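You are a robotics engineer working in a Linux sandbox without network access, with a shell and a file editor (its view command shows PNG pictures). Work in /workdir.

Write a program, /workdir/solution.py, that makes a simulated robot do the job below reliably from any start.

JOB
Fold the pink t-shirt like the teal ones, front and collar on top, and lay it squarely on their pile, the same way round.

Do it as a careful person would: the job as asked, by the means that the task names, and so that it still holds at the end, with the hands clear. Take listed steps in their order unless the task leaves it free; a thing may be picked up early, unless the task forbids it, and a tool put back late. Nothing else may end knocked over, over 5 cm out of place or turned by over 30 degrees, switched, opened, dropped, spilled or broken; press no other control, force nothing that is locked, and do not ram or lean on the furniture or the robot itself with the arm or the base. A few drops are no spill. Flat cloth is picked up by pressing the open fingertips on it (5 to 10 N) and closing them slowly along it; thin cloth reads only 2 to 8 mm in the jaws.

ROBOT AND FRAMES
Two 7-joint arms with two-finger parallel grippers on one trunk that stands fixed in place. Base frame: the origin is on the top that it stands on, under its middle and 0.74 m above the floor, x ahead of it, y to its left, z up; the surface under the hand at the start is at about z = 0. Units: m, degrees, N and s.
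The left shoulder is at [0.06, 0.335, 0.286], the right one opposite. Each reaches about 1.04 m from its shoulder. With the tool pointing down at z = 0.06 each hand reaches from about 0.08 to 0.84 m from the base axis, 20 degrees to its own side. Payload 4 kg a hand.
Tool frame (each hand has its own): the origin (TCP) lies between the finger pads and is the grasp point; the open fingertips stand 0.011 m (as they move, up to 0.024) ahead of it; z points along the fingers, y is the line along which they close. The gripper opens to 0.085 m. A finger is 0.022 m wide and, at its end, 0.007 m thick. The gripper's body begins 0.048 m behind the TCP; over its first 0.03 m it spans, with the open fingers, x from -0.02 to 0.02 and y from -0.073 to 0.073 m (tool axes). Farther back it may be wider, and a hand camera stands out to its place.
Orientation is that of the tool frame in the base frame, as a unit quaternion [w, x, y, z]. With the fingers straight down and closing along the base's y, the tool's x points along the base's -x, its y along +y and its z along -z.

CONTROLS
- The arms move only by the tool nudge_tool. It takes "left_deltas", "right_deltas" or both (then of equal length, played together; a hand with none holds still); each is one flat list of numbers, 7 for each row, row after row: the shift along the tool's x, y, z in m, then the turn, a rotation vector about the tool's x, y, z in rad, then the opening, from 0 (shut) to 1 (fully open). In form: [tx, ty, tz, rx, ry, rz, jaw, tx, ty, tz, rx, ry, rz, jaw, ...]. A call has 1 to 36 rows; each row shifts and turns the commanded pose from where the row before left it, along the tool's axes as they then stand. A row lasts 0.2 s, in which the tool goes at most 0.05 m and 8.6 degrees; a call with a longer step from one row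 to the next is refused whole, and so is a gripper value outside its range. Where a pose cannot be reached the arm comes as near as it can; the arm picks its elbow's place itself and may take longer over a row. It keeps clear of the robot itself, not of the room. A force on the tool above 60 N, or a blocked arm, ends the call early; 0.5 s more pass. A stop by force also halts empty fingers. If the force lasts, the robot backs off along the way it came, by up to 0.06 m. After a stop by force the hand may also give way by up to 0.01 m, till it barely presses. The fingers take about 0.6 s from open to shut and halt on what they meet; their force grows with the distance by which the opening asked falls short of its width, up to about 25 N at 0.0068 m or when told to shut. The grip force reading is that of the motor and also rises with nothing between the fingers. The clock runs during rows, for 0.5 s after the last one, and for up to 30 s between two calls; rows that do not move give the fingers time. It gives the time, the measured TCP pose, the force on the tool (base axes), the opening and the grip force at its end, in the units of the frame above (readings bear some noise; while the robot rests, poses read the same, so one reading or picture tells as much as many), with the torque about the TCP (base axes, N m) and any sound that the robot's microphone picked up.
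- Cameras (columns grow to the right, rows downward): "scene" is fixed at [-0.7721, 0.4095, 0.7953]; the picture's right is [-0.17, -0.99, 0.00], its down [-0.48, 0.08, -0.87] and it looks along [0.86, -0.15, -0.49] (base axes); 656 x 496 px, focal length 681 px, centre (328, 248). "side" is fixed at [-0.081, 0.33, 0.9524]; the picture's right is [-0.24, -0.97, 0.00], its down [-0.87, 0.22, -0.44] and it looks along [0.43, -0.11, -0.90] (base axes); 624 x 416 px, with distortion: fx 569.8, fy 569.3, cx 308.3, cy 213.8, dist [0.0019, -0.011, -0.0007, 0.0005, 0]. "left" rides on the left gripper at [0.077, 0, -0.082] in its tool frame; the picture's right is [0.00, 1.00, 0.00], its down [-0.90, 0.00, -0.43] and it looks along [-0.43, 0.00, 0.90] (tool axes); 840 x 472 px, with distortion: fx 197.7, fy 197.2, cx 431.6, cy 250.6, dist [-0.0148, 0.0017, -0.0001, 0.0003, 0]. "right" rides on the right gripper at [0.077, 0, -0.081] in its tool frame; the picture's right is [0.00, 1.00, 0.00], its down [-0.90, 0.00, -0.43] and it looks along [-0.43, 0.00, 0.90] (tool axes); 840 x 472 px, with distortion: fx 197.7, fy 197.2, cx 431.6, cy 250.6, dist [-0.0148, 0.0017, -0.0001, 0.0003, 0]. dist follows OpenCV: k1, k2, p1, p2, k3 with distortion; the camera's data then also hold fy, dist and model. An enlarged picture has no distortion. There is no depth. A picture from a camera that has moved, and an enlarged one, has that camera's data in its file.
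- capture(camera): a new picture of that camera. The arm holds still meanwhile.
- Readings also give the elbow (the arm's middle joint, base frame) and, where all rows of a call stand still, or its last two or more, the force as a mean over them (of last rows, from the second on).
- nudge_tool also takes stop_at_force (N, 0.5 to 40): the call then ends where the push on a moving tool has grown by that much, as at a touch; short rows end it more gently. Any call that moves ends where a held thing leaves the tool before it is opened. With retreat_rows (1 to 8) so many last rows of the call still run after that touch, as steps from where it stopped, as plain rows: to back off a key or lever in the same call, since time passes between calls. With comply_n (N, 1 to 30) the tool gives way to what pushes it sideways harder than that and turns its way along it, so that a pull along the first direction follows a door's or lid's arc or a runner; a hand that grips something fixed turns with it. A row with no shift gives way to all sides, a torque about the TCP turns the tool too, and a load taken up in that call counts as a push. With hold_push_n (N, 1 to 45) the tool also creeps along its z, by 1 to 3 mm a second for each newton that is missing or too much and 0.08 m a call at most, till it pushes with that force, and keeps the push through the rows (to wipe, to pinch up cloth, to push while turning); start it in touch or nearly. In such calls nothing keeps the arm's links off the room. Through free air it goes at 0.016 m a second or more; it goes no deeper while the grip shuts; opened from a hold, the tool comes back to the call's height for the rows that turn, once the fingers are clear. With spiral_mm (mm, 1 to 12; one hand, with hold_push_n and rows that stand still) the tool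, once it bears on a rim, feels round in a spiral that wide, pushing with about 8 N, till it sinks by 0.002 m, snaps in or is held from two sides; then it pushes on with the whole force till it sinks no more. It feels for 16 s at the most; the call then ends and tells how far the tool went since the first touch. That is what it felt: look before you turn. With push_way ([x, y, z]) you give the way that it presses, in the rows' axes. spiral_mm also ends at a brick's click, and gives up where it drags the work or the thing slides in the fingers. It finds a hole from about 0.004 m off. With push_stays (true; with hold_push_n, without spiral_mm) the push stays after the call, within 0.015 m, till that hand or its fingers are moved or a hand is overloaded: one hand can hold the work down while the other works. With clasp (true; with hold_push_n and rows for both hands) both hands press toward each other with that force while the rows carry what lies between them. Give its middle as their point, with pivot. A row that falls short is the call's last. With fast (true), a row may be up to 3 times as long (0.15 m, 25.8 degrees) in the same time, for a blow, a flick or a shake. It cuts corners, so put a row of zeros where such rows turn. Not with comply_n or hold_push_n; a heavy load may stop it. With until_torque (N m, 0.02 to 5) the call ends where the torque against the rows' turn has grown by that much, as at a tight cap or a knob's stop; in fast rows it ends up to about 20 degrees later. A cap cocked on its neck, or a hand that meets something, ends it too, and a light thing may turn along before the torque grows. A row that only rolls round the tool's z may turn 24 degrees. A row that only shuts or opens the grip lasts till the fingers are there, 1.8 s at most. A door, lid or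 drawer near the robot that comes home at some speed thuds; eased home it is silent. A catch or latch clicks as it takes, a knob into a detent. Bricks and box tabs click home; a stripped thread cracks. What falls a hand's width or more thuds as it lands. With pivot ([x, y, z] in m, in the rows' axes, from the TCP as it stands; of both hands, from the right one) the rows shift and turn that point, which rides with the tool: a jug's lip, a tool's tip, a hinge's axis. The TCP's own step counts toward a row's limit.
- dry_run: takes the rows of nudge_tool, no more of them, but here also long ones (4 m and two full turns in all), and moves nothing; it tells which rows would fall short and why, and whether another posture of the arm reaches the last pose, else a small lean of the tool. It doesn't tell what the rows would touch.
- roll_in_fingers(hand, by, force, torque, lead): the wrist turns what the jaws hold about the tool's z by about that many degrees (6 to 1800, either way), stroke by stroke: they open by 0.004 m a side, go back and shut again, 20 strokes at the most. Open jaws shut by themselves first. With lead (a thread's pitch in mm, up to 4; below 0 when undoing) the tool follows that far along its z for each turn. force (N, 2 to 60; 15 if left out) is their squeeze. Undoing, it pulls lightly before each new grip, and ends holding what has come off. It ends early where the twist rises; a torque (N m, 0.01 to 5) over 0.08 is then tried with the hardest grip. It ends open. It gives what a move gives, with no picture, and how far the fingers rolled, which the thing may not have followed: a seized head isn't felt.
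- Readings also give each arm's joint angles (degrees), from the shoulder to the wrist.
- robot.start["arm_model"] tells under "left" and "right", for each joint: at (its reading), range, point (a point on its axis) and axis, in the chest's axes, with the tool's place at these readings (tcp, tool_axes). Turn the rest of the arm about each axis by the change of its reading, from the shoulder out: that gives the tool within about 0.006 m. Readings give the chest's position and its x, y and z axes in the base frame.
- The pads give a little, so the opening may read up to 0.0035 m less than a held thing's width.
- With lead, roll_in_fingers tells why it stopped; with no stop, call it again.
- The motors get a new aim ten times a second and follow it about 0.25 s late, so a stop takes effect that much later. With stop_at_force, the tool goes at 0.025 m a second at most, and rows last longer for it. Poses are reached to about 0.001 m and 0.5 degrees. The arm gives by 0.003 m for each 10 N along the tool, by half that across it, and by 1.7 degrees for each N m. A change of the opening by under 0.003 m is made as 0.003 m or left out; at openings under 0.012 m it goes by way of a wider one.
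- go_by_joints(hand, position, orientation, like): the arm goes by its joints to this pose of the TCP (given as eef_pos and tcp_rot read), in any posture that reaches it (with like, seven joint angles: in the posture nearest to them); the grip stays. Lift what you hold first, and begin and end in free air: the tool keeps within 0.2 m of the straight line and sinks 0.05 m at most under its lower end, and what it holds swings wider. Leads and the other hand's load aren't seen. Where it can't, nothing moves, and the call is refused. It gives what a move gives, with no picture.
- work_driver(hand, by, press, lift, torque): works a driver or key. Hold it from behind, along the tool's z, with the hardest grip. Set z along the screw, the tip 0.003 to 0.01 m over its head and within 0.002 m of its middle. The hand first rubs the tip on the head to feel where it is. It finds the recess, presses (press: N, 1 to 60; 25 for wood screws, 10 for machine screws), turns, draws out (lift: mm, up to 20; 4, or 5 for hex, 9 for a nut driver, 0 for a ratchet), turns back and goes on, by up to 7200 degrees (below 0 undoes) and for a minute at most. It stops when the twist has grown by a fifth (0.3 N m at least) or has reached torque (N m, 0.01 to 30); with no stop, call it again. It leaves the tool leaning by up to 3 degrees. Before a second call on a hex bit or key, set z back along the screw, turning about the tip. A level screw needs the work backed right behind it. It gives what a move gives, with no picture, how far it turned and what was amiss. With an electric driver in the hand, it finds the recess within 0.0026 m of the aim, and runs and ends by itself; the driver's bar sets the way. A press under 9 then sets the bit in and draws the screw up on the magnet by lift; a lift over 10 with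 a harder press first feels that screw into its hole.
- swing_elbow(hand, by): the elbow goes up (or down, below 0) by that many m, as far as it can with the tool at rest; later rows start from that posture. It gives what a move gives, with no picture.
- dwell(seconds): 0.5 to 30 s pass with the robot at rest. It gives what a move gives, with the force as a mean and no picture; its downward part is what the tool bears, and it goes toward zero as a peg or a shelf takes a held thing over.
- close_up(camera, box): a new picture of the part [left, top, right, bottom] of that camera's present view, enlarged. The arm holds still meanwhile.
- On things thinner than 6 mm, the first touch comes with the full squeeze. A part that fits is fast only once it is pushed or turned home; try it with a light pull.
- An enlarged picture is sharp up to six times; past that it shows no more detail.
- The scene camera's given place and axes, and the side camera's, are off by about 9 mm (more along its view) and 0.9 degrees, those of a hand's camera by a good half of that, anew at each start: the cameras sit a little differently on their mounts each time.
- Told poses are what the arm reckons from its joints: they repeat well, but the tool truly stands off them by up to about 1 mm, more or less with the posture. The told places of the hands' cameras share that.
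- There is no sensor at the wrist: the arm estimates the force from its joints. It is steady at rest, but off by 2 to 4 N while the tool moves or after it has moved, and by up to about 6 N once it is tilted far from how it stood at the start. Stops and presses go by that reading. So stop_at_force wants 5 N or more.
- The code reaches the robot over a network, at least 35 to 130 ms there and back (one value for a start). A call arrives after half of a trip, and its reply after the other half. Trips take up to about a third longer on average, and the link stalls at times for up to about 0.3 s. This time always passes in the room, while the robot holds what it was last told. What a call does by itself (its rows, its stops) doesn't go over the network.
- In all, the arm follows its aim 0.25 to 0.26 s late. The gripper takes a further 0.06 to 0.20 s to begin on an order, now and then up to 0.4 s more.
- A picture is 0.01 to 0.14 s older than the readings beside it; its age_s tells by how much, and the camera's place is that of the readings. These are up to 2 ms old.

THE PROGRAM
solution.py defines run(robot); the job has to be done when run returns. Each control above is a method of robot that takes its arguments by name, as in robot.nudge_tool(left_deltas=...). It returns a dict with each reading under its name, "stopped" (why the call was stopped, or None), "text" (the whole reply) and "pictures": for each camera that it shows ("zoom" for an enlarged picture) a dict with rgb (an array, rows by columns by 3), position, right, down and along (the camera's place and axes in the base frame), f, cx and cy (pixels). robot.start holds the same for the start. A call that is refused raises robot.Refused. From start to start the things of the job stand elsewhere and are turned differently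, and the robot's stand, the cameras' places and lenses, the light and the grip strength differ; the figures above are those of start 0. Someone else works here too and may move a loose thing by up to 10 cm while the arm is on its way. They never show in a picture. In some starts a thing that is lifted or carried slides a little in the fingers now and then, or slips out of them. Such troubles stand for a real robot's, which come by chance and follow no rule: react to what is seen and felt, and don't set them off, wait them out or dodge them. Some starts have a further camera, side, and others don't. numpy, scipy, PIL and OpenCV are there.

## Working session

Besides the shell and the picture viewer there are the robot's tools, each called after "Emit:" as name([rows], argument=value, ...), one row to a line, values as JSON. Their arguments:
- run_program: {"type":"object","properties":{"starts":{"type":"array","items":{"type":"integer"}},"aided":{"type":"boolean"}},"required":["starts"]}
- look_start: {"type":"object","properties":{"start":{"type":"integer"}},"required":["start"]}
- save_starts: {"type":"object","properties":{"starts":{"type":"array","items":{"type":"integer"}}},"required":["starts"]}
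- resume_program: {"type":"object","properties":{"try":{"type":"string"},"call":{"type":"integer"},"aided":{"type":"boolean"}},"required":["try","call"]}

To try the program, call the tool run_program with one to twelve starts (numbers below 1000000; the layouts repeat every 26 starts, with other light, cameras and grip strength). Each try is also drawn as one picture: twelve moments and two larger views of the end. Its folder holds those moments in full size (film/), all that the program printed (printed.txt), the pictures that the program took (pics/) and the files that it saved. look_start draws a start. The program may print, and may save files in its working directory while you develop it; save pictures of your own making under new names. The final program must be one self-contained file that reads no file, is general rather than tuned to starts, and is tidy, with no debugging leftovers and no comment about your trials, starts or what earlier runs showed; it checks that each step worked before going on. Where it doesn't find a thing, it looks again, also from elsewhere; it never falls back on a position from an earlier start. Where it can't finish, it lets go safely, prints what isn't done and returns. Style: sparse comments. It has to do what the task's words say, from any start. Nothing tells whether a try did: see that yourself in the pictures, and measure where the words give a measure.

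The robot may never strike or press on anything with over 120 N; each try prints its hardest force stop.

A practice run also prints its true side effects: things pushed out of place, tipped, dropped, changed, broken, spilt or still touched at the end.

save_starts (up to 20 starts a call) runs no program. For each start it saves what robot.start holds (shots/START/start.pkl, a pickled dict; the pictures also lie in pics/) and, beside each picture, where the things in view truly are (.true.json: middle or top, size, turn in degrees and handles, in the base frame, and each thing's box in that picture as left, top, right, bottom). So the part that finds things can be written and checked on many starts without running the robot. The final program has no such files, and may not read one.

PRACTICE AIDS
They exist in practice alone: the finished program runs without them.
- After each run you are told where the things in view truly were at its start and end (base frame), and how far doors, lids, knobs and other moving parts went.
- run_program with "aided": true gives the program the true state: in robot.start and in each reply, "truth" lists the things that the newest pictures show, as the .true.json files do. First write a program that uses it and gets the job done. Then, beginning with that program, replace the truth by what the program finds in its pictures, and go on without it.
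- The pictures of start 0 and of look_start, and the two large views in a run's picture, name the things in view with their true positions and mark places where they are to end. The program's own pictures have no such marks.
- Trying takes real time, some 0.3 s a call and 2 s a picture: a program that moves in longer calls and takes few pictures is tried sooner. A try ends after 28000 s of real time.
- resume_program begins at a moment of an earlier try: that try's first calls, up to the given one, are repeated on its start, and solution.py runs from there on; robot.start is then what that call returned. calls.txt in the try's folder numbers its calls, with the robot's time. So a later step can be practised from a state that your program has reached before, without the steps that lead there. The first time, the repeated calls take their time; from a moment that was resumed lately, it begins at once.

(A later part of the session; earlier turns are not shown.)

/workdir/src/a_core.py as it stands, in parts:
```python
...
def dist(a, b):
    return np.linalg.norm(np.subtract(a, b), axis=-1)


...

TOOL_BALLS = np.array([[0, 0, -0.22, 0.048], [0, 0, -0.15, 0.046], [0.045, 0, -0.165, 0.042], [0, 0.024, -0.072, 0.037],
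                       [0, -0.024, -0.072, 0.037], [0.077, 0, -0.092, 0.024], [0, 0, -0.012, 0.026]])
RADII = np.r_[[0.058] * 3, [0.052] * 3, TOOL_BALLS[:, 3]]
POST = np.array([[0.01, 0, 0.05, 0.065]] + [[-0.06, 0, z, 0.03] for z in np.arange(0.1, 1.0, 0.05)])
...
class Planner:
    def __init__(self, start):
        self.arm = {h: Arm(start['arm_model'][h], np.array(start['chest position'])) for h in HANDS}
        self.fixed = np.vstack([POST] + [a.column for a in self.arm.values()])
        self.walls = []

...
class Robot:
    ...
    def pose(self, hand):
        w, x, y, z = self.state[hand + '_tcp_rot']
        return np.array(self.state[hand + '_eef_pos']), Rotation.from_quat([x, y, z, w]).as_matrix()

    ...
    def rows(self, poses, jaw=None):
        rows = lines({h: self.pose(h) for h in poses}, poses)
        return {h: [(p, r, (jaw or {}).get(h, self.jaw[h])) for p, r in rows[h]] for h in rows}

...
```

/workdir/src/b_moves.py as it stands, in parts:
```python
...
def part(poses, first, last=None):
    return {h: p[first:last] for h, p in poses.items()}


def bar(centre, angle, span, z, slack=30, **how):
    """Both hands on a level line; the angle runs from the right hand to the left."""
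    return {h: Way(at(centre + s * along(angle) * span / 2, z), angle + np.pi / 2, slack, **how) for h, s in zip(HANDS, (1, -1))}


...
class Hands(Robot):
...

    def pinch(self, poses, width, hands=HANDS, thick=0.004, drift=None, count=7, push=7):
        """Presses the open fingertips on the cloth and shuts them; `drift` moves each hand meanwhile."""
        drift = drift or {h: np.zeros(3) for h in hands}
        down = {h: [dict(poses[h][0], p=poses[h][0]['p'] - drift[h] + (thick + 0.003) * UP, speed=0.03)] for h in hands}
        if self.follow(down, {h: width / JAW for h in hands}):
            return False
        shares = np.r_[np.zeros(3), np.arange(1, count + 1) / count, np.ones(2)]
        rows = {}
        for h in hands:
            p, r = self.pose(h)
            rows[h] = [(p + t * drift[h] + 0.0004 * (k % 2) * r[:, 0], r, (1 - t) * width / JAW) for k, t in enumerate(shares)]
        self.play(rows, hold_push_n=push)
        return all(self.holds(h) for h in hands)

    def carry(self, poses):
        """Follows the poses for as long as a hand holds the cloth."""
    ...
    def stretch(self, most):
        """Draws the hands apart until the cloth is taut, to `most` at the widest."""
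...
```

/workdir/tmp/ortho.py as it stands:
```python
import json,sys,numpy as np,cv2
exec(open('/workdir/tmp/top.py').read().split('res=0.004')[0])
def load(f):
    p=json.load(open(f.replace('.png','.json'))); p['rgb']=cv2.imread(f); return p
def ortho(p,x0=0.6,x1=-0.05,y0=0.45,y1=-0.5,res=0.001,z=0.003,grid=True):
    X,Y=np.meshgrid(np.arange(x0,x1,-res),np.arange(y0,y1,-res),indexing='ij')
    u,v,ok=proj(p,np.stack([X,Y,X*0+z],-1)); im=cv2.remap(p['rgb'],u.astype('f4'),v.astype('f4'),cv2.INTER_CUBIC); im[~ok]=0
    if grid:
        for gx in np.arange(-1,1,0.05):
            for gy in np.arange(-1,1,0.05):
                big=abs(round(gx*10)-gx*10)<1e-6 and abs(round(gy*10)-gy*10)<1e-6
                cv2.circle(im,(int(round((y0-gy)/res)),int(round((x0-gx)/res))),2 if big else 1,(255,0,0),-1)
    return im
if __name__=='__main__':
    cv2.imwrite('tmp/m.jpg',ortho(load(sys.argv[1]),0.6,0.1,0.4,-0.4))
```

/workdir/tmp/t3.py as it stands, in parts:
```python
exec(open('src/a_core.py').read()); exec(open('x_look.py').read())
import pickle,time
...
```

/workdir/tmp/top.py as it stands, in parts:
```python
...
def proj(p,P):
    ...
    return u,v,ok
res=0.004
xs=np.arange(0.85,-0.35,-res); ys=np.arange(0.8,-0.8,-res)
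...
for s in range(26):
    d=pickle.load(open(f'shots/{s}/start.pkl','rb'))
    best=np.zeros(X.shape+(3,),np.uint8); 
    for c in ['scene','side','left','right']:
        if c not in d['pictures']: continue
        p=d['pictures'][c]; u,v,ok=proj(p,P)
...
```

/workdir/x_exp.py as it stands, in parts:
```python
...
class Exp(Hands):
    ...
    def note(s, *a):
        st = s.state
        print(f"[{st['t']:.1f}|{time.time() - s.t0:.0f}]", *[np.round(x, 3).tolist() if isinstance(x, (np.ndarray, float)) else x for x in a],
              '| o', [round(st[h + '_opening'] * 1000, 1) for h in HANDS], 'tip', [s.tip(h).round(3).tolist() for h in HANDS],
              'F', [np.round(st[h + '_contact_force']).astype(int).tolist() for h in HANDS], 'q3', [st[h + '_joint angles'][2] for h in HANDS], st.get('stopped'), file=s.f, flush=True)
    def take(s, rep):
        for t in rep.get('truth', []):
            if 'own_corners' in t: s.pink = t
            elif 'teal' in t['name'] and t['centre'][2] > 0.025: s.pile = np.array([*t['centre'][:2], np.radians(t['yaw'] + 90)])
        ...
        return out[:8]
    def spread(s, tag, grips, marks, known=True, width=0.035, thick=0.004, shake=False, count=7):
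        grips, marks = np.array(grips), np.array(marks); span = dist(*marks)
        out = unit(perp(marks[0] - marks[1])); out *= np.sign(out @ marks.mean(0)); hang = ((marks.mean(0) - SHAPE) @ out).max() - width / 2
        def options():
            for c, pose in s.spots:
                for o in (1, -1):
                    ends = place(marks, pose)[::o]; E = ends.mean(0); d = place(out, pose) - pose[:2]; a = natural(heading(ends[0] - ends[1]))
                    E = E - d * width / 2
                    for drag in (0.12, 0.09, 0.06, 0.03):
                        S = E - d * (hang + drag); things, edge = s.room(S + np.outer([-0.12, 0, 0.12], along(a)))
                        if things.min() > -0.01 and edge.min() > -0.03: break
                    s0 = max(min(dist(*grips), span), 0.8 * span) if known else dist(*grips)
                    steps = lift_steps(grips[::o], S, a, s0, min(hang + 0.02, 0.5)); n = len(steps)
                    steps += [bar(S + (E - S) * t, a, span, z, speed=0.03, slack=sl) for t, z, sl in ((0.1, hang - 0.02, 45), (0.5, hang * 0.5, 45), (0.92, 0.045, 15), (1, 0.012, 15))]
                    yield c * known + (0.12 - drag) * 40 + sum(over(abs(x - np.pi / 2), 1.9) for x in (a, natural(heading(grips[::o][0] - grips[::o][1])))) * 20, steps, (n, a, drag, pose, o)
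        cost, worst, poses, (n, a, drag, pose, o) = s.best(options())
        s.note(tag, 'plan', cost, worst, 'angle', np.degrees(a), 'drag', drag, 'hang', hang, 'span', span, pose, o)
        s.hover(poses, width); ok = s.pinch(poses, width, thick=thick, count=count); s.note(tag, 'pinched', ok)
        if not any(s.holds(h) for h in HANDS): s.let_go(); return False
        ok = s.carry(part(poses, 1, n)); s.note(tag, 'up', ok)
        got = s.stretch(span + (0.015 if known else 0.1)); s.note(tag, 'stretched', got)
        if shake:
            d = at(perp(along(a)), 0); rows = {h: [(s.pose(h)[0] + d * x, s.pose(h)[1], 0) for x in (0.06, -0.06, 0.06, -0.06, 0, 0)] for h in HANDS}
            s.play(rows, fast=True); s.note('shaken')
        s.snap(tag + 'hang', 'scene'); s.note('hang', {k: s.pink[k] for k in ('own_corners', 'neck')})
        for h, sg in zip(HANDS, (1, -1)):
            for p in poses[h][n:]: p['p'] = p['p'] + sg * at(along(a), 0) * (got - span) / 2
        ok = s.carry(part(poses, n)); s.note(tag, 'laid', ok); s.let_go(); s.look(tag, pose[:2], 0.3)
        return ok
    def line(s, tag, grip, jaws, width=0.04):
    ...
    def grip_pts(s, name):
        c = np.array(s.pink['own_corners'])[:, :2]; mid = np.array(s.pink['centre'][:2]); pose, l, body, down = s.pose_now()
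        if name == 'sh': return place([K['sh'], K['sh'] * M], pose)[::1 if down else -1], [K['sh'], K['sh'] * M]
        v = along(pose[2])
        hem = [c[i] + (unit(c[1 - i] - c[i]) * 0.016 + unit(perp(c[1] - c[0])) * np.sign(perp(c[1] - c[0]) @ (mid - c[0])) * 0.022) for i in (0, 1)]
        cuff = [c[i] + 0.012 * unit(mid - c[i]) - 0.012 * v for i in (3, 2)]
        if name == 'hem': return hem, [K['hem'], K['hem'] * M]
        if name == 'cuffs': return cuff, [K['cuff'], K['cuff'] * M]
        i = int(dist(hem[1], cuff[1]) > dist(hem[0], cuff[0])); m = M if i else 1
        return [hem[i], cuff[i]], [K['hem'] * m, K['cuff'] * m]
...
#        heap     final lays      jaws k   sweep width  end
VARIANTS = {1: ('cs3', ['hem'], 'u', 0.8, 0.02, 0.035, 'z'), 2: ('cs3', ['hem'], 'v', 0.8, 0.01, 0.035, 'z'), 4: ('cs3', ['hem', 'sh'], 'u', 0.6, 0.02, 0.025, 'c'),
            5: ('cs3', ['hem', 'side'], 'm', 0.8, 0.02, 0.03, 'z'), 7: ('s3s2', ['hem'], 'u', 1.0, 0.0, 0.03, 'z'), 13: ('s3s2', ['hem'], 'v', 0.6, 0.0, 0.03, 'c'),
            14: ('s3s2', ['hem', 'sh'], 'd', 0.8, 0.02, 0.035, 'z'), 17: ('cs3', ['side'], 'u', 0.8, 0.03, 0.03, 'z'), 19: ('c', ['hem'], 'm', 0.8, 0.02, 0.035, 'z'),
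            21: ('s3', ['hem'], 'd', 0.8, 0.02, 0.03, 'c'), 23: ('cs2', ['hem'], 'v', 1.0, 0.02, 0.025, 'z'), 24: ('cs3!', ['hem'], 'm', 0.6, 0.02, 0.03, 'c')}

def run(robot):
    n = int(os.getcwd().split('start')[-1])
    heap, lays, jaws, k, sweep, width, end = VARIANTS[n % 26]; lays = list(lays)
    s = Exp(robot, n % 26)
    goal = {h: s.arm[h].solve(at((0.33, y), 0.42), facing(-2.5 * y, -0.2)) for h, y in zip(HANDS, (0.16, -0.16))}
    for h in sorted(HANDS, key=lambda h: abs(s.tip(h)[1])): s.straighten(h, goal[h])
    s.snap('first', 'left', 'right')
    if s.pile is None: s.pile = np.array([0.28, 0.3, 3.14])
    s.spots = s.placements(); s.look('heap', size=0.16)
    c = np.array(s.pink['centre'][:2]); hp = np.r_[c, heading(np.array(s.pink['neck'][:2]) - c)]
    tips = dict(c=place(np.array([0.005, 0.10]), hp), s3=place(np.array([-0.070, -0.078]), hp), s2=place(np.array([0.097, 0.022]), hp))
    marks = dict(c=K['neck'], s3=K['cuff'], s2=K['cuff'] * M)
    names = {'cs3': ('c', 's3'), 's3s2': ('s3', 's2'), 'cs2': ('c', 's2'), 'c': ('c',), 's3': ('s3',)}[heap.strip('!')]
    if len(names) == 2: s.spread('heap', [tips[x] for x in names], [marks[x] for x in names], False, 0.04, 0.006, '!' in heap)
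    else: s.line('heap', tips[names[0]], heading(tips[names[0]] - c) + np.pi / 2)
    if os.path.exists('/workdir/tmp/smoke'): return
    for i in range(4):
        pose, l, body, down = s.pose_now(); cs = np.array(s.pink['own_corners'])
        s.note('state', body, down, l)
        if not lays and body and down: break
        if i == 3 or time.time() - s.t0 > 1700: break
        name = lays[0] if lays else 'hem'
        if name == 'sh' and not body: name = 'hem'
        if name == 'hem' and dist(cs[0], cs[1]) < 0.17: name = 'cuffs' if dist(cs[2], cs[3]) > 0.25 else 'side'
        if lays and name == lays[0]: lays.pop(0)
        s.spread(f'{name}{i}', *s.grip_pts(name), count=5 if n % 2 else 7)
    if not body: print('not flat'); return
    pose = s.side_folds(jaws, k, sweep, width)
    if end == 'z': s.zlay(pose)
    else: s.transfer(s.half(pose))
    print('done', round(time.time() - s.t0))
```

View /workdir/runs/010_start2/film.png

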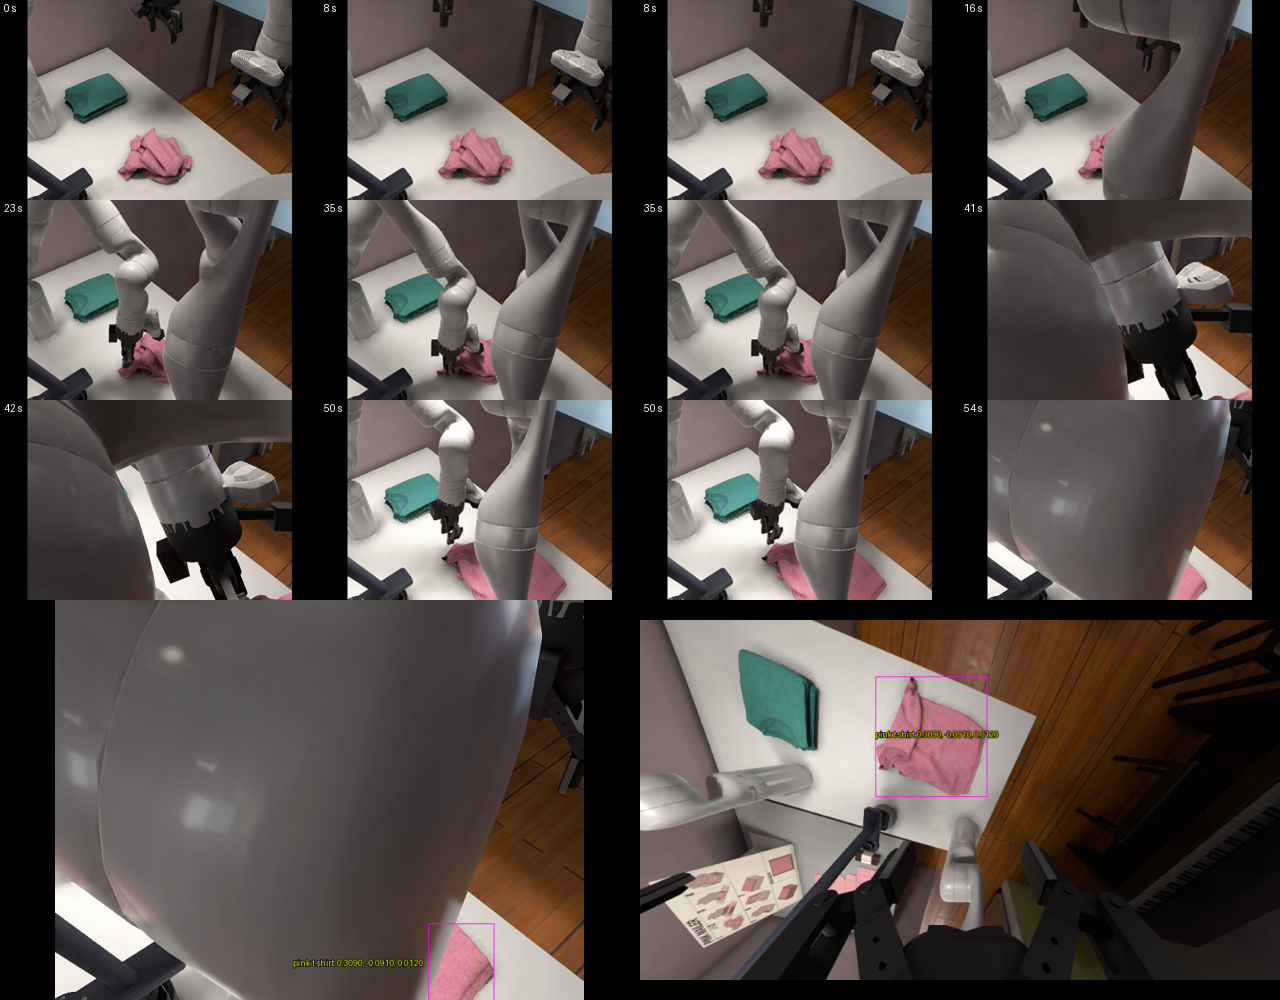

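```bash
cd /workdir; cat > tmp/balls.py <<'EOF'
import pickle,sys,numpy as np,cv2
sys.path.insert(0,'.'); exec(open('src/a_core.py').read()); exec(open('tmp/top.py').read().split('res=0.004')[0])
ims=[]
for s,c,h in ((2,'scene','right'),(19,'scene','right'),(23,'scene','left'),(3,'side','right'),(24,'side','left'),(13,'side','right'),(10,'scene','right'),(8,'side','left')):
    d=pickle.load(open(f'shots/{s}/start.pkl','rb')); p=d['pictures'][c]; im=cv2.resize(p['rgb'][...,::-1],None,fx=2,fy=2)
    w,x,y,z=d[h+'_tcp_rot']; R=Rotation.from_quat([x,y,z,w]).as_matrix(); P=np.array(d[h+'_eef_pos'])
    B=P+TOOL_BALLS[:,:3]@R.T; u,v,ok=proj(p,B); Z=(B-p['position'])@np.array(p['along'])
    for a,b,r in zip(u,v,TOOL_BALLS[:,3]*p['f']/Z): cv2.circle(im,(int(2*a),int(2*b)),int(2*r),(0,255,0),1)
    for k,col in ((0,(0,0,255)),(1,(255,0,0))):
        u2,v2,_=proj(p,P+np.array([[0,0,-0.165],np.eye(3)[k]*0.1+[0,0,-0.165]])@R.T); cv2.line(im,(int(2*u2[0]),int(2*v2[0])),(int(2*u2[1]),int(2*v2[1])),col,2)
    im=np.pad(im,((600,600),(600,600),(0,0))); cu,cv_=int(2*u[1])+600,int(2*v[1])+600; k=int(0.17*2*p['f']/Z[1])
    crop=im[max(cv_-k,0):cv_+k,max(cu-k,0):cu+k]
    if crop.size: crop=cv2.resize(crop,(380,380)); cv2.putText(crop,f'{s} {h}',(5,20),0,0.7,(0,255,255),2); ims.append(crop)
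while len(ims)<8: ims.append(ims[0]*0)
cv2.imwrite('tmp/m.jpg',np.vstack([np.hstack(ims[:4]),np.hstack(ims[4:])]))
EOF
python tmp/balls.py
```

```text
(no output)
```

View /workdir/tmp/m.jpg

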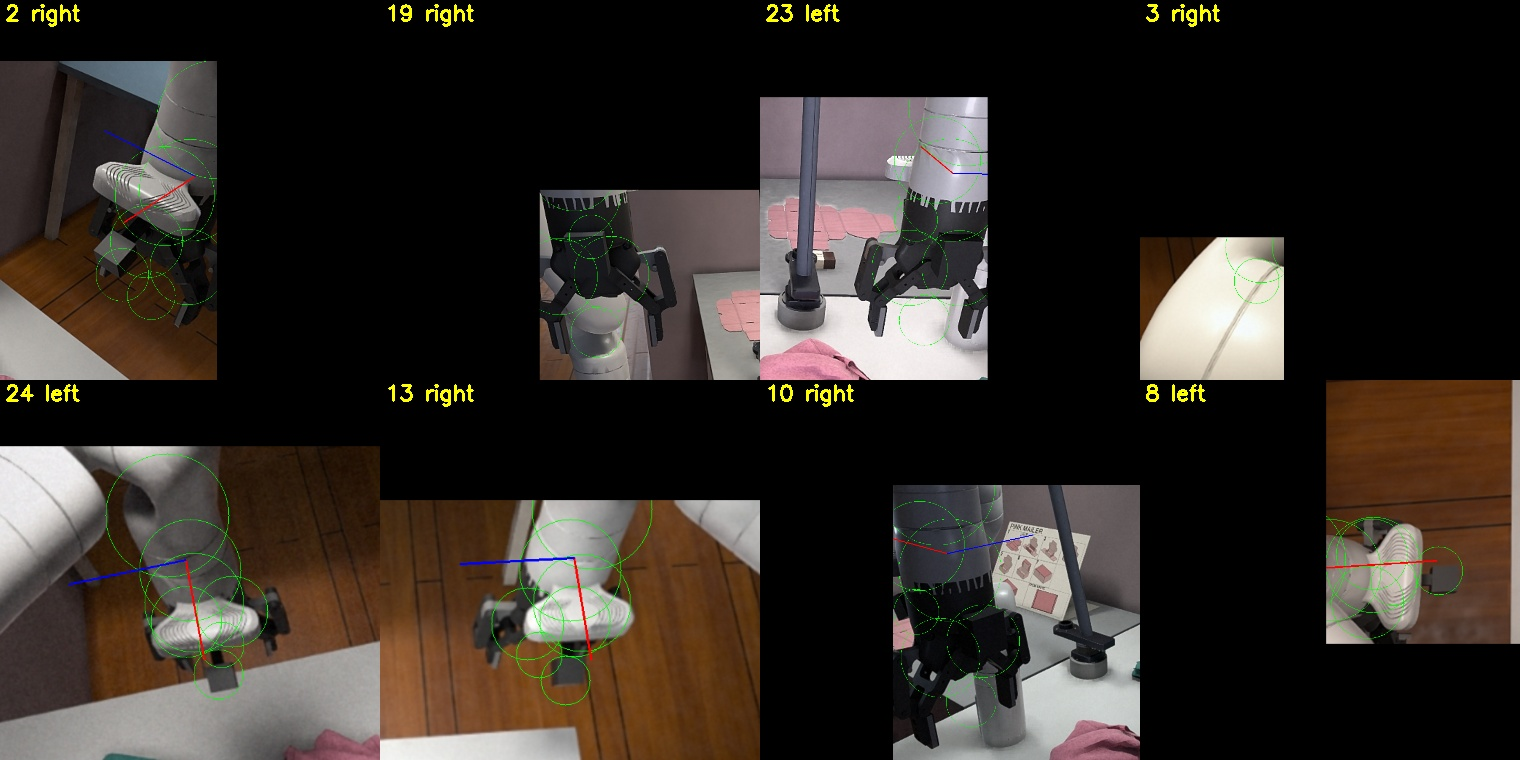

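```bash
cd /workdir; python - <<'EOF'
s=open('src/a_core.py').read()
old=s[s.index("TOOL_BALLS ="):s.index("RADII =")]
s=s.replace(old,'''TOOL_BALLS = np.array([[0, 0, -0.22, 0.048], [0, 0, -0.14, 0.046], [0.05, 0.024, -0.163, 0.03], [0.05, -0.024, -0.163, 0.03],
                       [0, 0.024, -0.072, 0.039], [0, -0.024, -0.072, 0.039], [0.077, 0, -0.092, 0.024], [0, 0, -0.012, 0.026]])
''').replace("RADII = np.r_[[0.058] * 3, [0.052] * 3,","RADII = np.r_[[0.066] * 3, [0.06] * 3,")
open('src/a_core.py','w').write(s)
s=open('src/b_moves.py').read()
s=s.replace("count=7, push=7):","count=None, push=7):").replace("        shares = np.r_[","        count = count or self.closing\n        shares = np.r_[").replace("0.0004 * (k % 2) * r[:, 0]","self.jitter * (k % 2) * r[:, 0]")
open('src/b_moves.py','w').write(s)
s=open('x_exp.py').read()
s=s.replace("shake=False, count=7)","shake=False, count=None)").replace(", count=5 if n % 2 else 7)",")")
s=s.replace("""min(hang + 0.02, 0.5)); n = len(steps)
""","""min(hang + 0.02, 0.5)); n = len(steps)
                    steps += [bar(S, a, span + 0.06 * (not known), min(hang + 0.02, 0.5), 45)]
""")
s=s.replace("ok = s.carry(part(poses, n)); s.note(tag, 'laid', ok)","ok = s.carry(part(poses, n + 1)); s.note(tag, 'laid', ok)")
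s=s.replace("got = s.stretch(span + (0.015 if known else 0.1))","got = s.stretch(span + (0.01 * ('side' not in tag) if known else 0.1))")
s=s.replace("i = int(dist(hem[1], cuff[1]) > dist(hem[0], cuff[0]))","i = int(dist(hem[1], mid) + dist(cuff[1], mid) > dist(hem[0], mid) + dist(cuff[0], mid))")
s=s.replace("if name == 'hem' and dist(cs[0], cs[1]) < 0.17: name = 'cuffs' if dist(cs[2], cs[3]) > 0.25 else 'side'","if name == 'hem' and dist(cs[0], cs[1]) < 0.26: name = 'cuffs' if dist(cs[2], cs[3]) > 0.33 else 'side'")
s=s.replace("    s = Exp(robot, n % 26)\n","    s = Exp(robot, n % 26)\n    s.closing, s.jitter = {1: (7, 0.0015), 2: (2, 0.0004), 4: (3, 0.0004), 5: (1, 0.0004), 7: (4, 0.0015), 13: (2, 0.0004), 14: (3, 0.0015), 17: (4, 0.0004), 19: (7, 0.003), 21: (3, 0.0004), 23: (2, 0.0004), 24: (4, 0.0004)}[n % 26]\n")
s=s.replace("2: ('cs3', ['hem'], 'v'","2: ('cs3', ['side'], 'v'").replace("5: ('cs3', ['hem', 'side']","5: ('cs3', ['side', 'side']").replace("4: ('cs3', ['hem', 'sh']","4: ('cs3', ['side', 'sh']").replace("23: ('cs2'","23: ('s3s2'")
s=s.replace("for i in range(4):","for i in range(5):").replace("if i == 3 or time.time() - s.t0 > 1700","if i == 4 or time.time() - s.t0 > 1400")
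open('x_exp.py','w').write(s)
EOF
cat src/a_core.py src/b_moves.py x_exp.py > solution.py; python mock/try_exp.py 1 2 4 5 7 13 14 17 19 21 23 24 | grep -E "robot|Error|plan " | cut -c1-110 | awk '{printf "%s %s %s %s %s %s %s; ", $1,$2,$3,$4,$5,$7,$9}'
```

```text
1 robot 157 real 8.9  ; [17.3|5] heap plan 15.962 0.868 181.783 0.03; [48.0|7] hem0 plan 12.718 0.641 195.0 0.12; 2 robot 142 real 9.0  ; [19.8|5] heap plan 15.63 1.983 166.783 0.03; [49.7|8] side0 plan 13.455 0.068 192.769 0.09; 4 robot 191 real 10.0  ; [18.2|4] heap plan 15.583 3.187 16.783 0.12; [54.9|6] side0 plan 12.124 0.051 12.769 0.09; [87.1|8] sh1 plan 12.562 4.174 165.0 0.12; 5 robot 171 real 10.2  ; [20.4|4] heap plan 14.858 1.881 166.783 0.03; [45.9|7] side0 plan 13.456 0.066 192.769 0.09; [73.4|9] side1 plan 13.456 0.066 192.769 0.09; 7 robot 156 real 7.2  ; [17.0|4] heap plan 11.223 1.206 60.0 0.03; [51.9|6] hem0 plan 10.039 0.09 135.0 0.09; 13 robot 166 real 6.6  ; [18.3|3] heap plan 12.374 2.829 90.0 0.12; [51.1|5] hem0 plan 10.01 0.553 195.0 0.12; 14 robot 194 real 9.6  ; [19.0|4] heap plan 8.635 1.109 -15.0 0.06; [55.2|6] hem0 plan 11.355 0.751 15.0 0.09; [95.6|8] sh1 plan 9.629 0.457 165.0 0.06; 17 robot 146 real 7.0  ; [16.6|4] heap plan 14.07 0.025 181.783 0.03; [46.1|6] side0 plan 13.45 0.069 192.769 0.09; 19 robot 149 real 4.8  ; [48.3|4] hem0 plan 10.032 0.09 135.0 0.09; 21 robot 155 real 5.4  ; [42.4|4] hem0 plan 10.038 0.09 135.0 0.09; 23 robot 145 real 6.9  ; [19.6|3] heap plan 8.617 0.332 90.0 0.03; [51.8|6] hem0 plan 10.029 0.09 135.0 0.09; 24 robot 164 real 7.2  ; [18.2|4] heap plan 16.544 2.23 166.783 0.03; [47.8|6] hem0 plan 10.044 0.09 135.0 0.09; 
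```

Emit:
run_program(starts=[1,2,4,5,7,13,14,17,19,21,23,24], aided=true)

```text
start 1: the program ran to its end; ended at 256 s after 117 calls; force stops 0; side effects: none; picture: runs/011_start1/film.png
truly, at the start (base frame, m): pink t-shirt middle [0.205, -0.03, 0.028], its own corners (two of the hem, then the upper outer ends) [[0.27, -0.031, 0.002], [0.221, 0.046, 0.002], [0.184, 0.065, 0.001], [0.268, -0.098, 0.001]], the middle of its top edge [0.103, -0.034, 0.002], 20% lying open; folded teal t-shirt middle [0.295, 0.294, 0.031], turned 89.0 degrees; folded teal t-shirt middle [0.285, 0.292, 0.01], turned 87.0 degrees
truly, at the end (base frame, m): pink t-shirt middle [0.23, -0.113, 0.008], its own corners (two of the hem, then the upper outer ends) [[0.186, -0.353, 0.008], [0.013, -0.175, 0.002], [0.34, -0.085, 0.032], [0.3, -0.038, 0.024]], the middle of its top edge [0.331, 0.058, 0.002], 54% lying open; folded teal t-shirt middle [0.295, 0.294, 0.031], turned 89.0 degrees; folded teal t-shirt middle [0.285, 0.292, 0.01], turned 87.0 degrees
done 1927

start 2: the program ran to its end; ended at 225 s after 93 calls; force stops 1, the hardest at 60 N; side effects: none; picture: runs/011_start2/film.png
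truly, at the start (base frame, m): pink t-shirt middle [0.282, -0.033, 0.028], its own corners (two of the hem, then the upper outer ends) [[0.346, -0.049, 0.002], [0.314, 0.038, 0.002], [0.283, 0.064, 0.001], [0.329, -0.114, 0.001]], the middle of its top edge [0.181, -0.015, 0.002], 20% lying open; folded teal t-shirt middle [0.284, 0.344, 0.031], turned 84.0 degrees; folded teal t-shirt middle [0.274, 0.347, 0.01], turned 82.0 degrees
truly, at the end (base frame, m): pink t-shirt middle [0.296, 0.451, 0.044], its own corners (two of the hem, then the upper outer ends) [[0.309, 0.436, 0.026], [0.249, 0.447, 0.03], [0.32, 0.363, 0.043], [0.213, 0.438, 0.044]], the middle of its top edge [0.265, 0.408, 0.072], 20% lying open; folded teal t-shirt middle [0.284, 0.344, 0.031], turned 84.0 degrees; folded teal t-shirt middle [0.274, 0.347, 0.01], turned 82.0 degrees
done 1977

start 4: the program ran to its end; ended at 150 s after 50 calls; force stops 0; side effects: none; picture: runs/011_start4/film.png
truly, at the start (base frame, m): pink t-shirt middle [0.297, -0.022, 0.028], its own corners (two of the hem, then the upper outer ends) [[0.36, -0.039, 0.002], [0.331, 0.048, 0.002], [0.3, 0.074, 0.001], [0.342, -0.104, 0.001]], the middle of its top edge [0.197, -0.002, 0.002], 20% lying open; folded teal t-shirt middle [0.331, 0.36, 0.031], turned 65.0 degrees; folded teal t-shirt middle [0.322, 0.355, 0.01], turned 62.0 degrees
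truly, at the end (base frame, m): pink t-shirt middle [0.141, -0.073, 0.009], its own corners (two of the hem, then the upper outer ends) [[-0.001, -0.186, 0.01], [0.103, 0.064, 0.002], [0.307, 0.112, 0.005], [0.084, -0.282, 0.009]], the middle of its top edge [0.235, -0.106, 0.008], 50% lying open
not flat

start 5: the program ran to its end; ended at 158 s after 62 calls; force stops 0; side effects: class tee is still touched; picture: runs/011_start5/film.png
truly, at the start (base frame, m): pink t-shirt middle [0.259, -0.121, 0.028], its own corners (two of the hem, then the upper outer ends) [[0.324, -0.128, 0.002], [0.282, -0.047, 0.002], [0.248, -0.025, 0.001], [0.316, -0.195, 0.001]], the middle of its top edge [0.157, -0.116, 0.002], 20% lying open; folded teal t-shirt middle [0.277, 0.331, 0.031], turned 88.0 degrees; folded teal t-shirt middle [0.267, 0.329, 0.01], turned 86.0 degrees
truly, at the end (base frame, m): pink t-shirt middle [0.225, -0.161, 0.008], its own corners (two of the hem, then the upper outer ends) [[0.144, -0.338, 0.003], [0.041, -0.127, 0.002], [0.225, 0.101, 0.016], [0.44, -0.299, 0.001]], the middle of its top edge [0.234, -0.148, 0.002], 68% lying open
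truly, parts that move: pink mailer right inner wall turns from 90 (shut) to 0 (open) degrees: 0 at the start, 0 to 0 on the way, 0 at the end
not flat

start 7: the program ran to its end; ended at 132 s after 47 calls; force stops 0; side effects: class tee on the floor; picture: runs/011_start7/film.png
truly, at the start (base frame, m): pink t-shirt middle [0.21, -0.01, 0.028], its own corners (two of the hem, then the upper outer ends) [[0.271, -0.034, 0.002], [0.251, 0.056, 0.002], [0.224, 0.086, 0.001], [0.246, -0.096, 0.001]], the middle of its top edge [0.113, 0.02, 0.002], 20% lying open; folded teal t-shirt middle [0.283, 0.405, 0.031], turned 96.0 degrees
truly, at the end (base frame, m): pink t-shirt middle [0.393, -0.52, -0.725], its own corners (two of the hem, then the upper outer ends) [[0.337, -0.452, -0.738], [0.313, -0.407, -0.738], [0.377, -0.449, -0.739], [0.461, -0.755, -0.738]], the middle of its top edge [0.486, -0.5, -0.728], 42% lying open
truly, parts that move: pink mailer right inner wall turns from 90 (shut) to 0 (open) degrees: 0 at the start, 0 to 0 on the way, 0 at the end
not flat

start 13: the program ran to its end; ended at 120 s after 49 calls; force stops 0; side effects: class tee is still touched; picture: runs/011_start13/film.png
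truly, at the start (base frame, m): pink t-shirt middle [0.274, -0.031, 0.028], its own corners (two of the hem, then the upper outer ends) [[0.339, -0.039, 0.002], [0.298, 0.043, 0.002], [0.264, 0.065, 0.001], [0.33, -0.106, 0.001]], the middle of its top edge [0.172, -0.025, 0.002], 20% lying open; folded teal t-shirt middle [0.3, 0.326, 0.031], turned 76.0 degrees; folded teal t-shirt middle [0.29, 0.326, 0.01], turned 73.0 degrees
truly, at the end (base frame, m): pink t-shirt middle [0.029, -0.001, 0.04], its own corners (two of the hem, then the upper outer ends) [[0.02, -0.205, 0.006], [0.024, 0.051, 0.02], [0.02, 0.202, 0.001], [-0.052, -0.128, 0.001]], the middle of its top edge [0.021, 0.002, 0.101], 23% lying open; folded teal t-shirt middle [0.3, 0.326, 0.031], turned 76.0 degrees; folded teal t-shirt middle [0.29, 0.326, 0.01], turned 73.0 degrees; wrapped brownie middle [-0.255, 0.05, 0.014], turned 90.0 degrees; pink mailer right inner wall middle [-0.373, 0.05, 0.002], turned to 0.0 degrees (shut 90.0, open 0.0)
truly, parts that move: pink mailer right inner wall turns from 90 (shut) to 0 (open) degrees: 0 at the start, 0 to 0 on the way, 0 at the end; pink mailer right wall top turns from 90 (shut) to 0 (open) degrees: 0 at the start, 0 to 0 on the way, 0 at the end; pink mailer right front ear turns from 90 (shut) to 0 (open) degrees: -0 at the start, -0 to -0 on the way, -0 at the end
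not flat

start 14: the program ran to its end; ended at 205 s after 97 calls; force stops 2, the hardest at 85 N; side effects: none; picture: runs/011_start14/film.png
truly, at the start (base frame, m): pink t-shirt middle [0.226, -0.008, 0.028], its own corners (two of the hem, then the upper outer ends) [[0.282, -0.041, 0.002], [0.276, 0.051, 0.002], [0.253, 0.085, 0.001], [0.248, -0.098, 0.001]], the middle of its top edge [0.134, 0.037, 0.002], 20% lying open; folded teal t-shirt middle [0.296, 0.271, 0.031], turned 104.0 degrees; folded teal t-shirt middle [0.286, 0.259, 0.01], turned 101.0 degrees
truly, at the end (base frame, m): pink t-shirt middle [0.256, -0.113, 0.008], its own corners (two of the hem, then the upper outer ends) [[0.256, 0.099, 0.003], [0.413, 0.029, 0.002], [0.192, -0.174, 0.029], [0.125, -0.181, 0.001]], the middle of its top edge [0.264, -0.315, 0.002], 56% lying open; folded teal t-shirt middle [0.296, 0.271, 0.031], turned 104.0 degrees; folded teal t-shirt middle [0.286, 0.259, 0.01], turned 101.0 degrees
truly, parts that move: pink mailer right inner wall turns from 90 (shut) to 0 (open) degrees: 0 at the start, 0 to 0 on the way, 0 at the end
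done 1612

start 17: the program ran to its end; ended at 141 s after 53 calls; force stops 0; side effects: class tee is still touched; picture: runs/011_start17/film.png
truly, at the start (base frame, m): pink t-shirt middle [0.277, -0.004, 0.028], its own corners (two of the hem, then the upper outer ends) [[0.337, -0.031, 0.002], [0.321, 0.06, 0.002], [0.294, 0.091, 0.001], [0.31, -0.092, 0.001]], the middle of its top edge [0.181, 0.03, 0.002], 20% lying open; folded teal t-shirt middle [0.339, 0.327, 0.031], turned 107.0 degrees; folded teal t-shirt middle [0.33, 0.316, 0.01], turned 104.0 degrees
truly, at the end (base frame, m): pink t-shirt middle [0.054, -0.079, 0.03], its own corners (two of the hem, then the upper outer ends) [[0.078, -0.188, 0.006], [0.097, 0.037, 0.002], [-0.001, 0.1, 0.001], [0.095, -0.262, 0.01]], the middle of its top edge [0.067, -0.045, 0.012], 27% lying open; wrapped brownie middle [-0.255, 0.05, 0.014], turned 90.0 degrees; pink mailer right inner wall middle [-0.373, 0.05, 0.002], turned to 0.0 degrees (shut 90.0, open 0.0); folded teal t-shirt middle [0.33, 0.316, 0.01], turned 104.0 degrees; folded teal t-shirt middle [0.339, 0.327, 0.031], turned 107.0 degrees; pink mailer right wall top middle [-0.405, 0.05, 0.002], turned to 0.0 degrees (shut 90.0, open 0.0)
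truly, parts that move: pink mailer right inner wall turns from 90 (shut) to 0 (open) degrees: 0 at the start, 0 to 0 on the way, 0 at the end; pink mailer right wall top turns from 90 (shut) to 0 (open) degrees: 0 at the start, 0 to 0 on the way, 0 at the end
not flat

start 19: the program ran to its end; ended at 256 s after 118 calls; force stops 0; side effects: none; picture: runs/011_start19/film.png
truly, at the start (base frame, m): pink t-shirt middle [0.23, -0.076, 0.028], its own corners (two of the hem, then the upper outer ends) [[0.295, -0.067, 0.002], [0.234, 0.002, 0.002], [0.194, 0.014, 0.001], [0.303, -0.133, 0.001]], the middle of its top edge [0.13, -0.097, 0.002], 21% lying open; folded teal t-shirt middle [0.323, 0.303, 0.031], turned 79.0 degrees; folded teal t-shirt middle [0.313, 0.305, 0.01], turned 76.0 degrees
truly, at the end (base frame, m): pink t-shirt middle [0.291, -0.15, 0.011], its own corners (two of the hem, then the upper outer ends) [[0.438, -0.303, 0.002], [0.315, -0.311, 0.002], [0.213, -0.03, 0.012], [0.27, -0.025, 0.022]], the middle of its top edge [0.177, 0.002, 0.003], 42% lying open; folded teal t-shirt middle [0.323, 0.303, 0.031], turned 79.0 degrees; folded teal t-shirt middle [0.313, 0.305, 0.01], turned 76.0 degrees
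truly, parts that move: pink mailer right inner wall turns from 90 (shut) to 0 (open) degrees: 0 at the start, 0 to 0 on the way, 0 at the end
done 1855

start 21: the program ran to its end; ended at 151 s after 58 calls; force stops 0; side effects: none; picture: runs/011_start21/film.png
truly, at the start (base frame, m): pink t-shirt middle [0.24, -0.059, 0.028], its own corners (two of the hem, then the upper outer ends) [[0.303, -0.076, 0.002], [0.274, 0.011, 0.002], [0.243, 0.038, 0.001], [0.285, -0.141, 0.001]], the middle of its top edge [0.14, -0.04, 0.002], 21% lying open
truly, at the end (base frame, m): pink t-shirt middle [0.322, -0.034, 0.005], its own corners (two of the hem, then the upper outer ends) [[0.105, -0.169, 0.002], [0.11, 0.094, 0.002], [0.409, 0.197, 0.008], [0.409, -0.223, 0.001]], the middle of its top edge [0.513, -0.031, 0.002], 90% lying open
truly, parts that move: pink mailer right inner wall turns from 90 (shut) to 0 (open) degrees: 0 at the start, 0 to 0 on the way, 0 at the end; pink mailer right wall top turns from 90 (shut) to 0 (open) degrees: 0 at the start, 0 to 0 on the way, 0 at the end
not flat

start 23: the program ran to its end; ended at 180 s after 74 calls; force stops 0; side effects: none; picture: runs/011_start23/film.png
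truly, at the start (base frame, m): pink t-shirt middle [0.237, -0.001, 0.028], its own corners (two of the hem, then the upper outer ends) [[0.299, -0.021, 0.002], [0.274, 0.067, 0.002], [0.245, 0.096, 0.001], [0.277, -0.085, 0.001]], the middle of its top edge [0.138, 0.025, 0.002], 20% lying open; folded teal t-shirt middle [0.326, 0.35, 0.031], turned 93.0 degrees; folded teal t-shirt middle [0.315, 0.344, 0.01], turned 90.0 degrees
truly, at the end (base frame, m): pink t-shirt middle [0.247, 0.411, 0.048], its own corners (two of the hem, then the upper outer ends) [[0.098, 0.389, 0.005], [0.155, 0.467, 0.008], [0.351, 0.486, 0.008], [0.268, 0.393, 0.043]], the middle of its top edge [0.318, 0.447, 0.097], 21% lying open; folded teal t-shirt middle [0.309, 0.353, 0.031], turned 102.0 degrees; folded teal t-shirt middle [0.299, 0.341, 0.01], turned 99.0 degrees
done 1737

start 24: the program ran to its end; ended at 128 s after 47 calls; force stops 0; side effects: class tee is still touched; picture: runs/011_start24/film.png
truly, at the start (base frame, m): pink t-shirt middle [0.269, -0.014, 0.028], its own corners (two of the hem, then the upper outer ends) [[0.326, -0.045, 0.002], [0.317, 0.046, 0.002], [0.293, 0.079, 0.001], [0.294, -0.104, 0.001]], the middle of its top edge [0.176, 0.028, 0.002], 20% lying open; folded teal t-shirt middle [0.278, 0.312, 0.031], turned 65.0 degrees; folded teal t-shirt middle [0.269, 0.307, 0.01], turned 62.0 degrees
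truly, at the end (base frame, m): pink t-shirt middle [0.143, -0.086, 0.011], its own corners (two of the hem, then the upper outer ends) [[-0.028, -0.186, 0.012], [0.154, 0.033, 0.002], [0.312, 0.099, 0.001], [0.052, -0.27, 0.001]], the middle of its top edge [0.205, -0.091, 0.002], 49% lying open
not flat
```

```bash
cd /workdir; cat > tmp/story.py <<'EOF'
import sys,glob,re
exec(open('/workdir/tmp/ortho.py').read().split("if __name__")[0])
run=sys.argv[1]; res=float(sys.argv[2]); rows=[]
for s in sys.argv[3:]:
    ims=[]
    for f in sorted(glob.glob(f'runs/{run}_start{s}/v*_L*_right.jpg'))[1:]:
        p=json.load(open(f[:-3]+'json')); p['rgb']=cv2.imread(f)
        cy=0.3 if re.search('_L[zt]_',f) else -0.1
        im=ortho(p,0.56,-0.06,cy+0.33,cy-0.33,res,grid=False)
        for k,q in enumerate(p['pink']['own_corners']+[p['pink']['neck']]):
            cv2.putText(im,'0123n'[k],(int((cy+0.33-q[1])/res)-4,int((0.56-q[0])/res)+4),0,0.4,(255,0,0),1)
        cv2.putText(im,s+' '+f.split('_')[-2][1:],(3,14),0,0.5,(0,255,255),1); ims.append(im)
    rows.append(ims)
n=max(map(len,rows)); z=rows[0][0]*0
cv2.imwrite('tmp/m.jpg',np.vstack([np.hstack(r+[z]*(n-len(r))) for r in rows]))
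EOF
python tmp/story.py 011 0.0026 1 2 4 5 7 13; for s in 1 2 4 5 7 13; do echo "== $s"; grep -E "pinched| up |stretched|laid|folded" runs/011_start$s/log.txt | sed -E 's/ tip .*q3 \[[^]]*\]//; s/ None//; s/\| o//; s/stopped in row/stop/' | cut -c1-105 | tr '\n' ';'; echo; done
```

```text
== 1
[32.4|172] heap pinched True  [6.8, 3.1];[36.6|287] heap up True  [6.0, 3.1];[42.1|399] heap stretched 0.261  [6.0, 3.1];[47.4|501] heap laid True  [6.0, 3.1];[69.1|633] side0 pinched True  [5.7, 3.6];[74.1|731] side0 up True  [2.3, 3.1];[76.0|756] side0 stretched 0.284  [2.3, 3.1];[81.1|844] side0 laid True  [2.3, 3.1];[100.8|954] cuffs1 pinched True  [4.4, 3.6];[105.8|1013] cuffs1 up True  [4.4, 2.9];[106.8|1027] cuffs1 stretched 0.42  [4.4, 2.9];[110.9|1087] cuffs1 laid True  [4.4, 2.9];[133.1|1230] hem2 pinched True  [4.4, 4.7];[138.3|1311] hem2 up True  [3.1, 3.9];[141.1|1344] hem2 stretched 0.272  [3.1, 3.9];[146.1|1424] hem2 laid True  [3.1, 3.9];[170.8|1524] fold pinched True  [5.7, 3.1];[175.2|1570] folded  [2.9, 3.1];[201.8|1658] fold pinched True  [5.2, 5.2];[208.4|1735] folded  [4.7, 2.9];[227.1|1859] z pinched False  [0.0, 0.0];[242.6|1899] z laid  [0.0, 0.0] stop 10 (left hand): the arm was blocked (upper arm on something outside);
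== 2
[35.3|188] heap pinched True  [4.8, 3.2];[39.4|304] heap up True  [4.4, 3.2];[42.4|361] heap stretched 0.236  [4.4, 3.2];[47.6|463] heap laid True  [4.4, 3.2];[69.8|611] side0 pinched True  [6.1, 3.2];[74.9|715] side0 up True  [5.7, 3.2];[77.0|753] side0 stretched 0.285  [5.7, 3.2];[82.6|858] side0 laid True  [5.7, 3.2];[108.7|971] hem1 pinched True  [3.2, 3.2];[113.8|1013] hem1 up True  [2.7, 2.7];[115.4|1023] hem1 stretched 0.292  [2.7, 2.7];[120.6|1104] hem1 laid True  [2.7, 2.7];[142.0|1296] fold pinched True  [7.1, 8.0];[145.7|1383] folded  [4.4, 3.6];[165.9|1565] fold pinched True  [8.8, 3.2];[169.2|1606] folded  [4.8, 3.2];[197.9|1797] z pinched False  [0.0, 3.6];[212.0|1945] z laid  [0.0, 3.6] stop 2 (left hand): the arm was blocked (arm near the other arm); the com;
== 4
[40.5|346] heap pinched True  [7.2, 3.9];[46.5|491] heap up True  [4.8, 2.4];[51.0|538] heap stretched 0.282  [4.8, 2.4];[58.6|709] heap laid True  [4.8, 2.4];[96.7|973] side0 pinched True  [3.9, 4.5];[102.3|1077] side0 up True  [3.6, 3.9];[104.7|1145] side0 stretched 0.285  [3.6, 3.6];[111.1|1323] side0 laid True  [3.3, 3.6];[135.8|1459] cuffs1 pinched True  [3.9, 4.8];[139.6|1513] cuffs1 up True  [3.9, 4.5];[140.5|1522] cuffs1 stretched 0.42  [3.9, 4.5];[143.5|1554] cuffs1 laid True  [3.9, 4.5];
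== 5
[37.8|272] heap pinched True  [4.8, 3.6];[42.2|388] heap up True  [4.3, 3.6];[45.5|451] heap stretched 0.235  [4.3, 3.6];[50.9|533] heap laid True  [4.0, 3.6];[75.0|758] side0 pinched True  [3.6, 3.2];[79.8|867] side0 up True  [3.6, 3.2];[82.1|903] side0 stretched 0.285  [3.2, 3.2];[87.9|977] side0 laid True  [3.2, 2.9];[109.2|1052] side1 pinched True  [2.4, 3.2];[114.1|1120] side1 up True  [2.4, 3.2];[116.4|1153] side1 stretched 0.286  [2.4, 3.2];[121.4|1241] side1 laid True  [2.4, 2.9];[141.9|1467] cuffs2 pinched True  [3.2, 3.6];[145.8|1532] cuffs2 up True  [3.2, 3.6];[146.7|1542] cuffs2 stretched 0.418  [3.2, 3.6];[151.2|1592] cuffs2 laid True  [3.2, 3.6];
== 7
[32.2|156] heap pinched True  [4.1, 4.4];[35.4|251] heap up True  [4.1, 4.1];[44.6|429] heap stretched 0.506  [4.1, 4.1];[48.7|499] heap laid True  [4.1, 4.1];[74.8|668] cuffs0 pinched True  [4.1, 4.1];[78.1|761] cuffs0 up True  [3.2, 3.6];[80.3|815] cuffs0 stretched 0.42  [3.2, 3.6];[85.5|951] cuffs0 laid True  [0.0, 3.6];[109.6|1026] side1 pinched False  [0.0, 0.0];[118.8|1039] side2 pinched False  [0.0, 0.0];[129.4|1053] side3 pinched False  [0.0, 0.0];
== 13
[36.7|297] heap pinched True  [4.5, 3.6];[40.4|391] heap up True  [3.9, 3.1];[53.0|586] heap stretched 0.487  [3.9, 3.1];[56.1|644] heap laid True  [3.9, 3.1];[83.4|969] cuffs0 pinched False  [0.0, 0.0];[94.5|1082] cuffs1 pinched False  [0.0, 0.0];[106.4|1233] cuffs2 pinched False  [0.0, 0.0];[117.4|1365] cuffs3 pinched False  [0.0, 0.0];
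```

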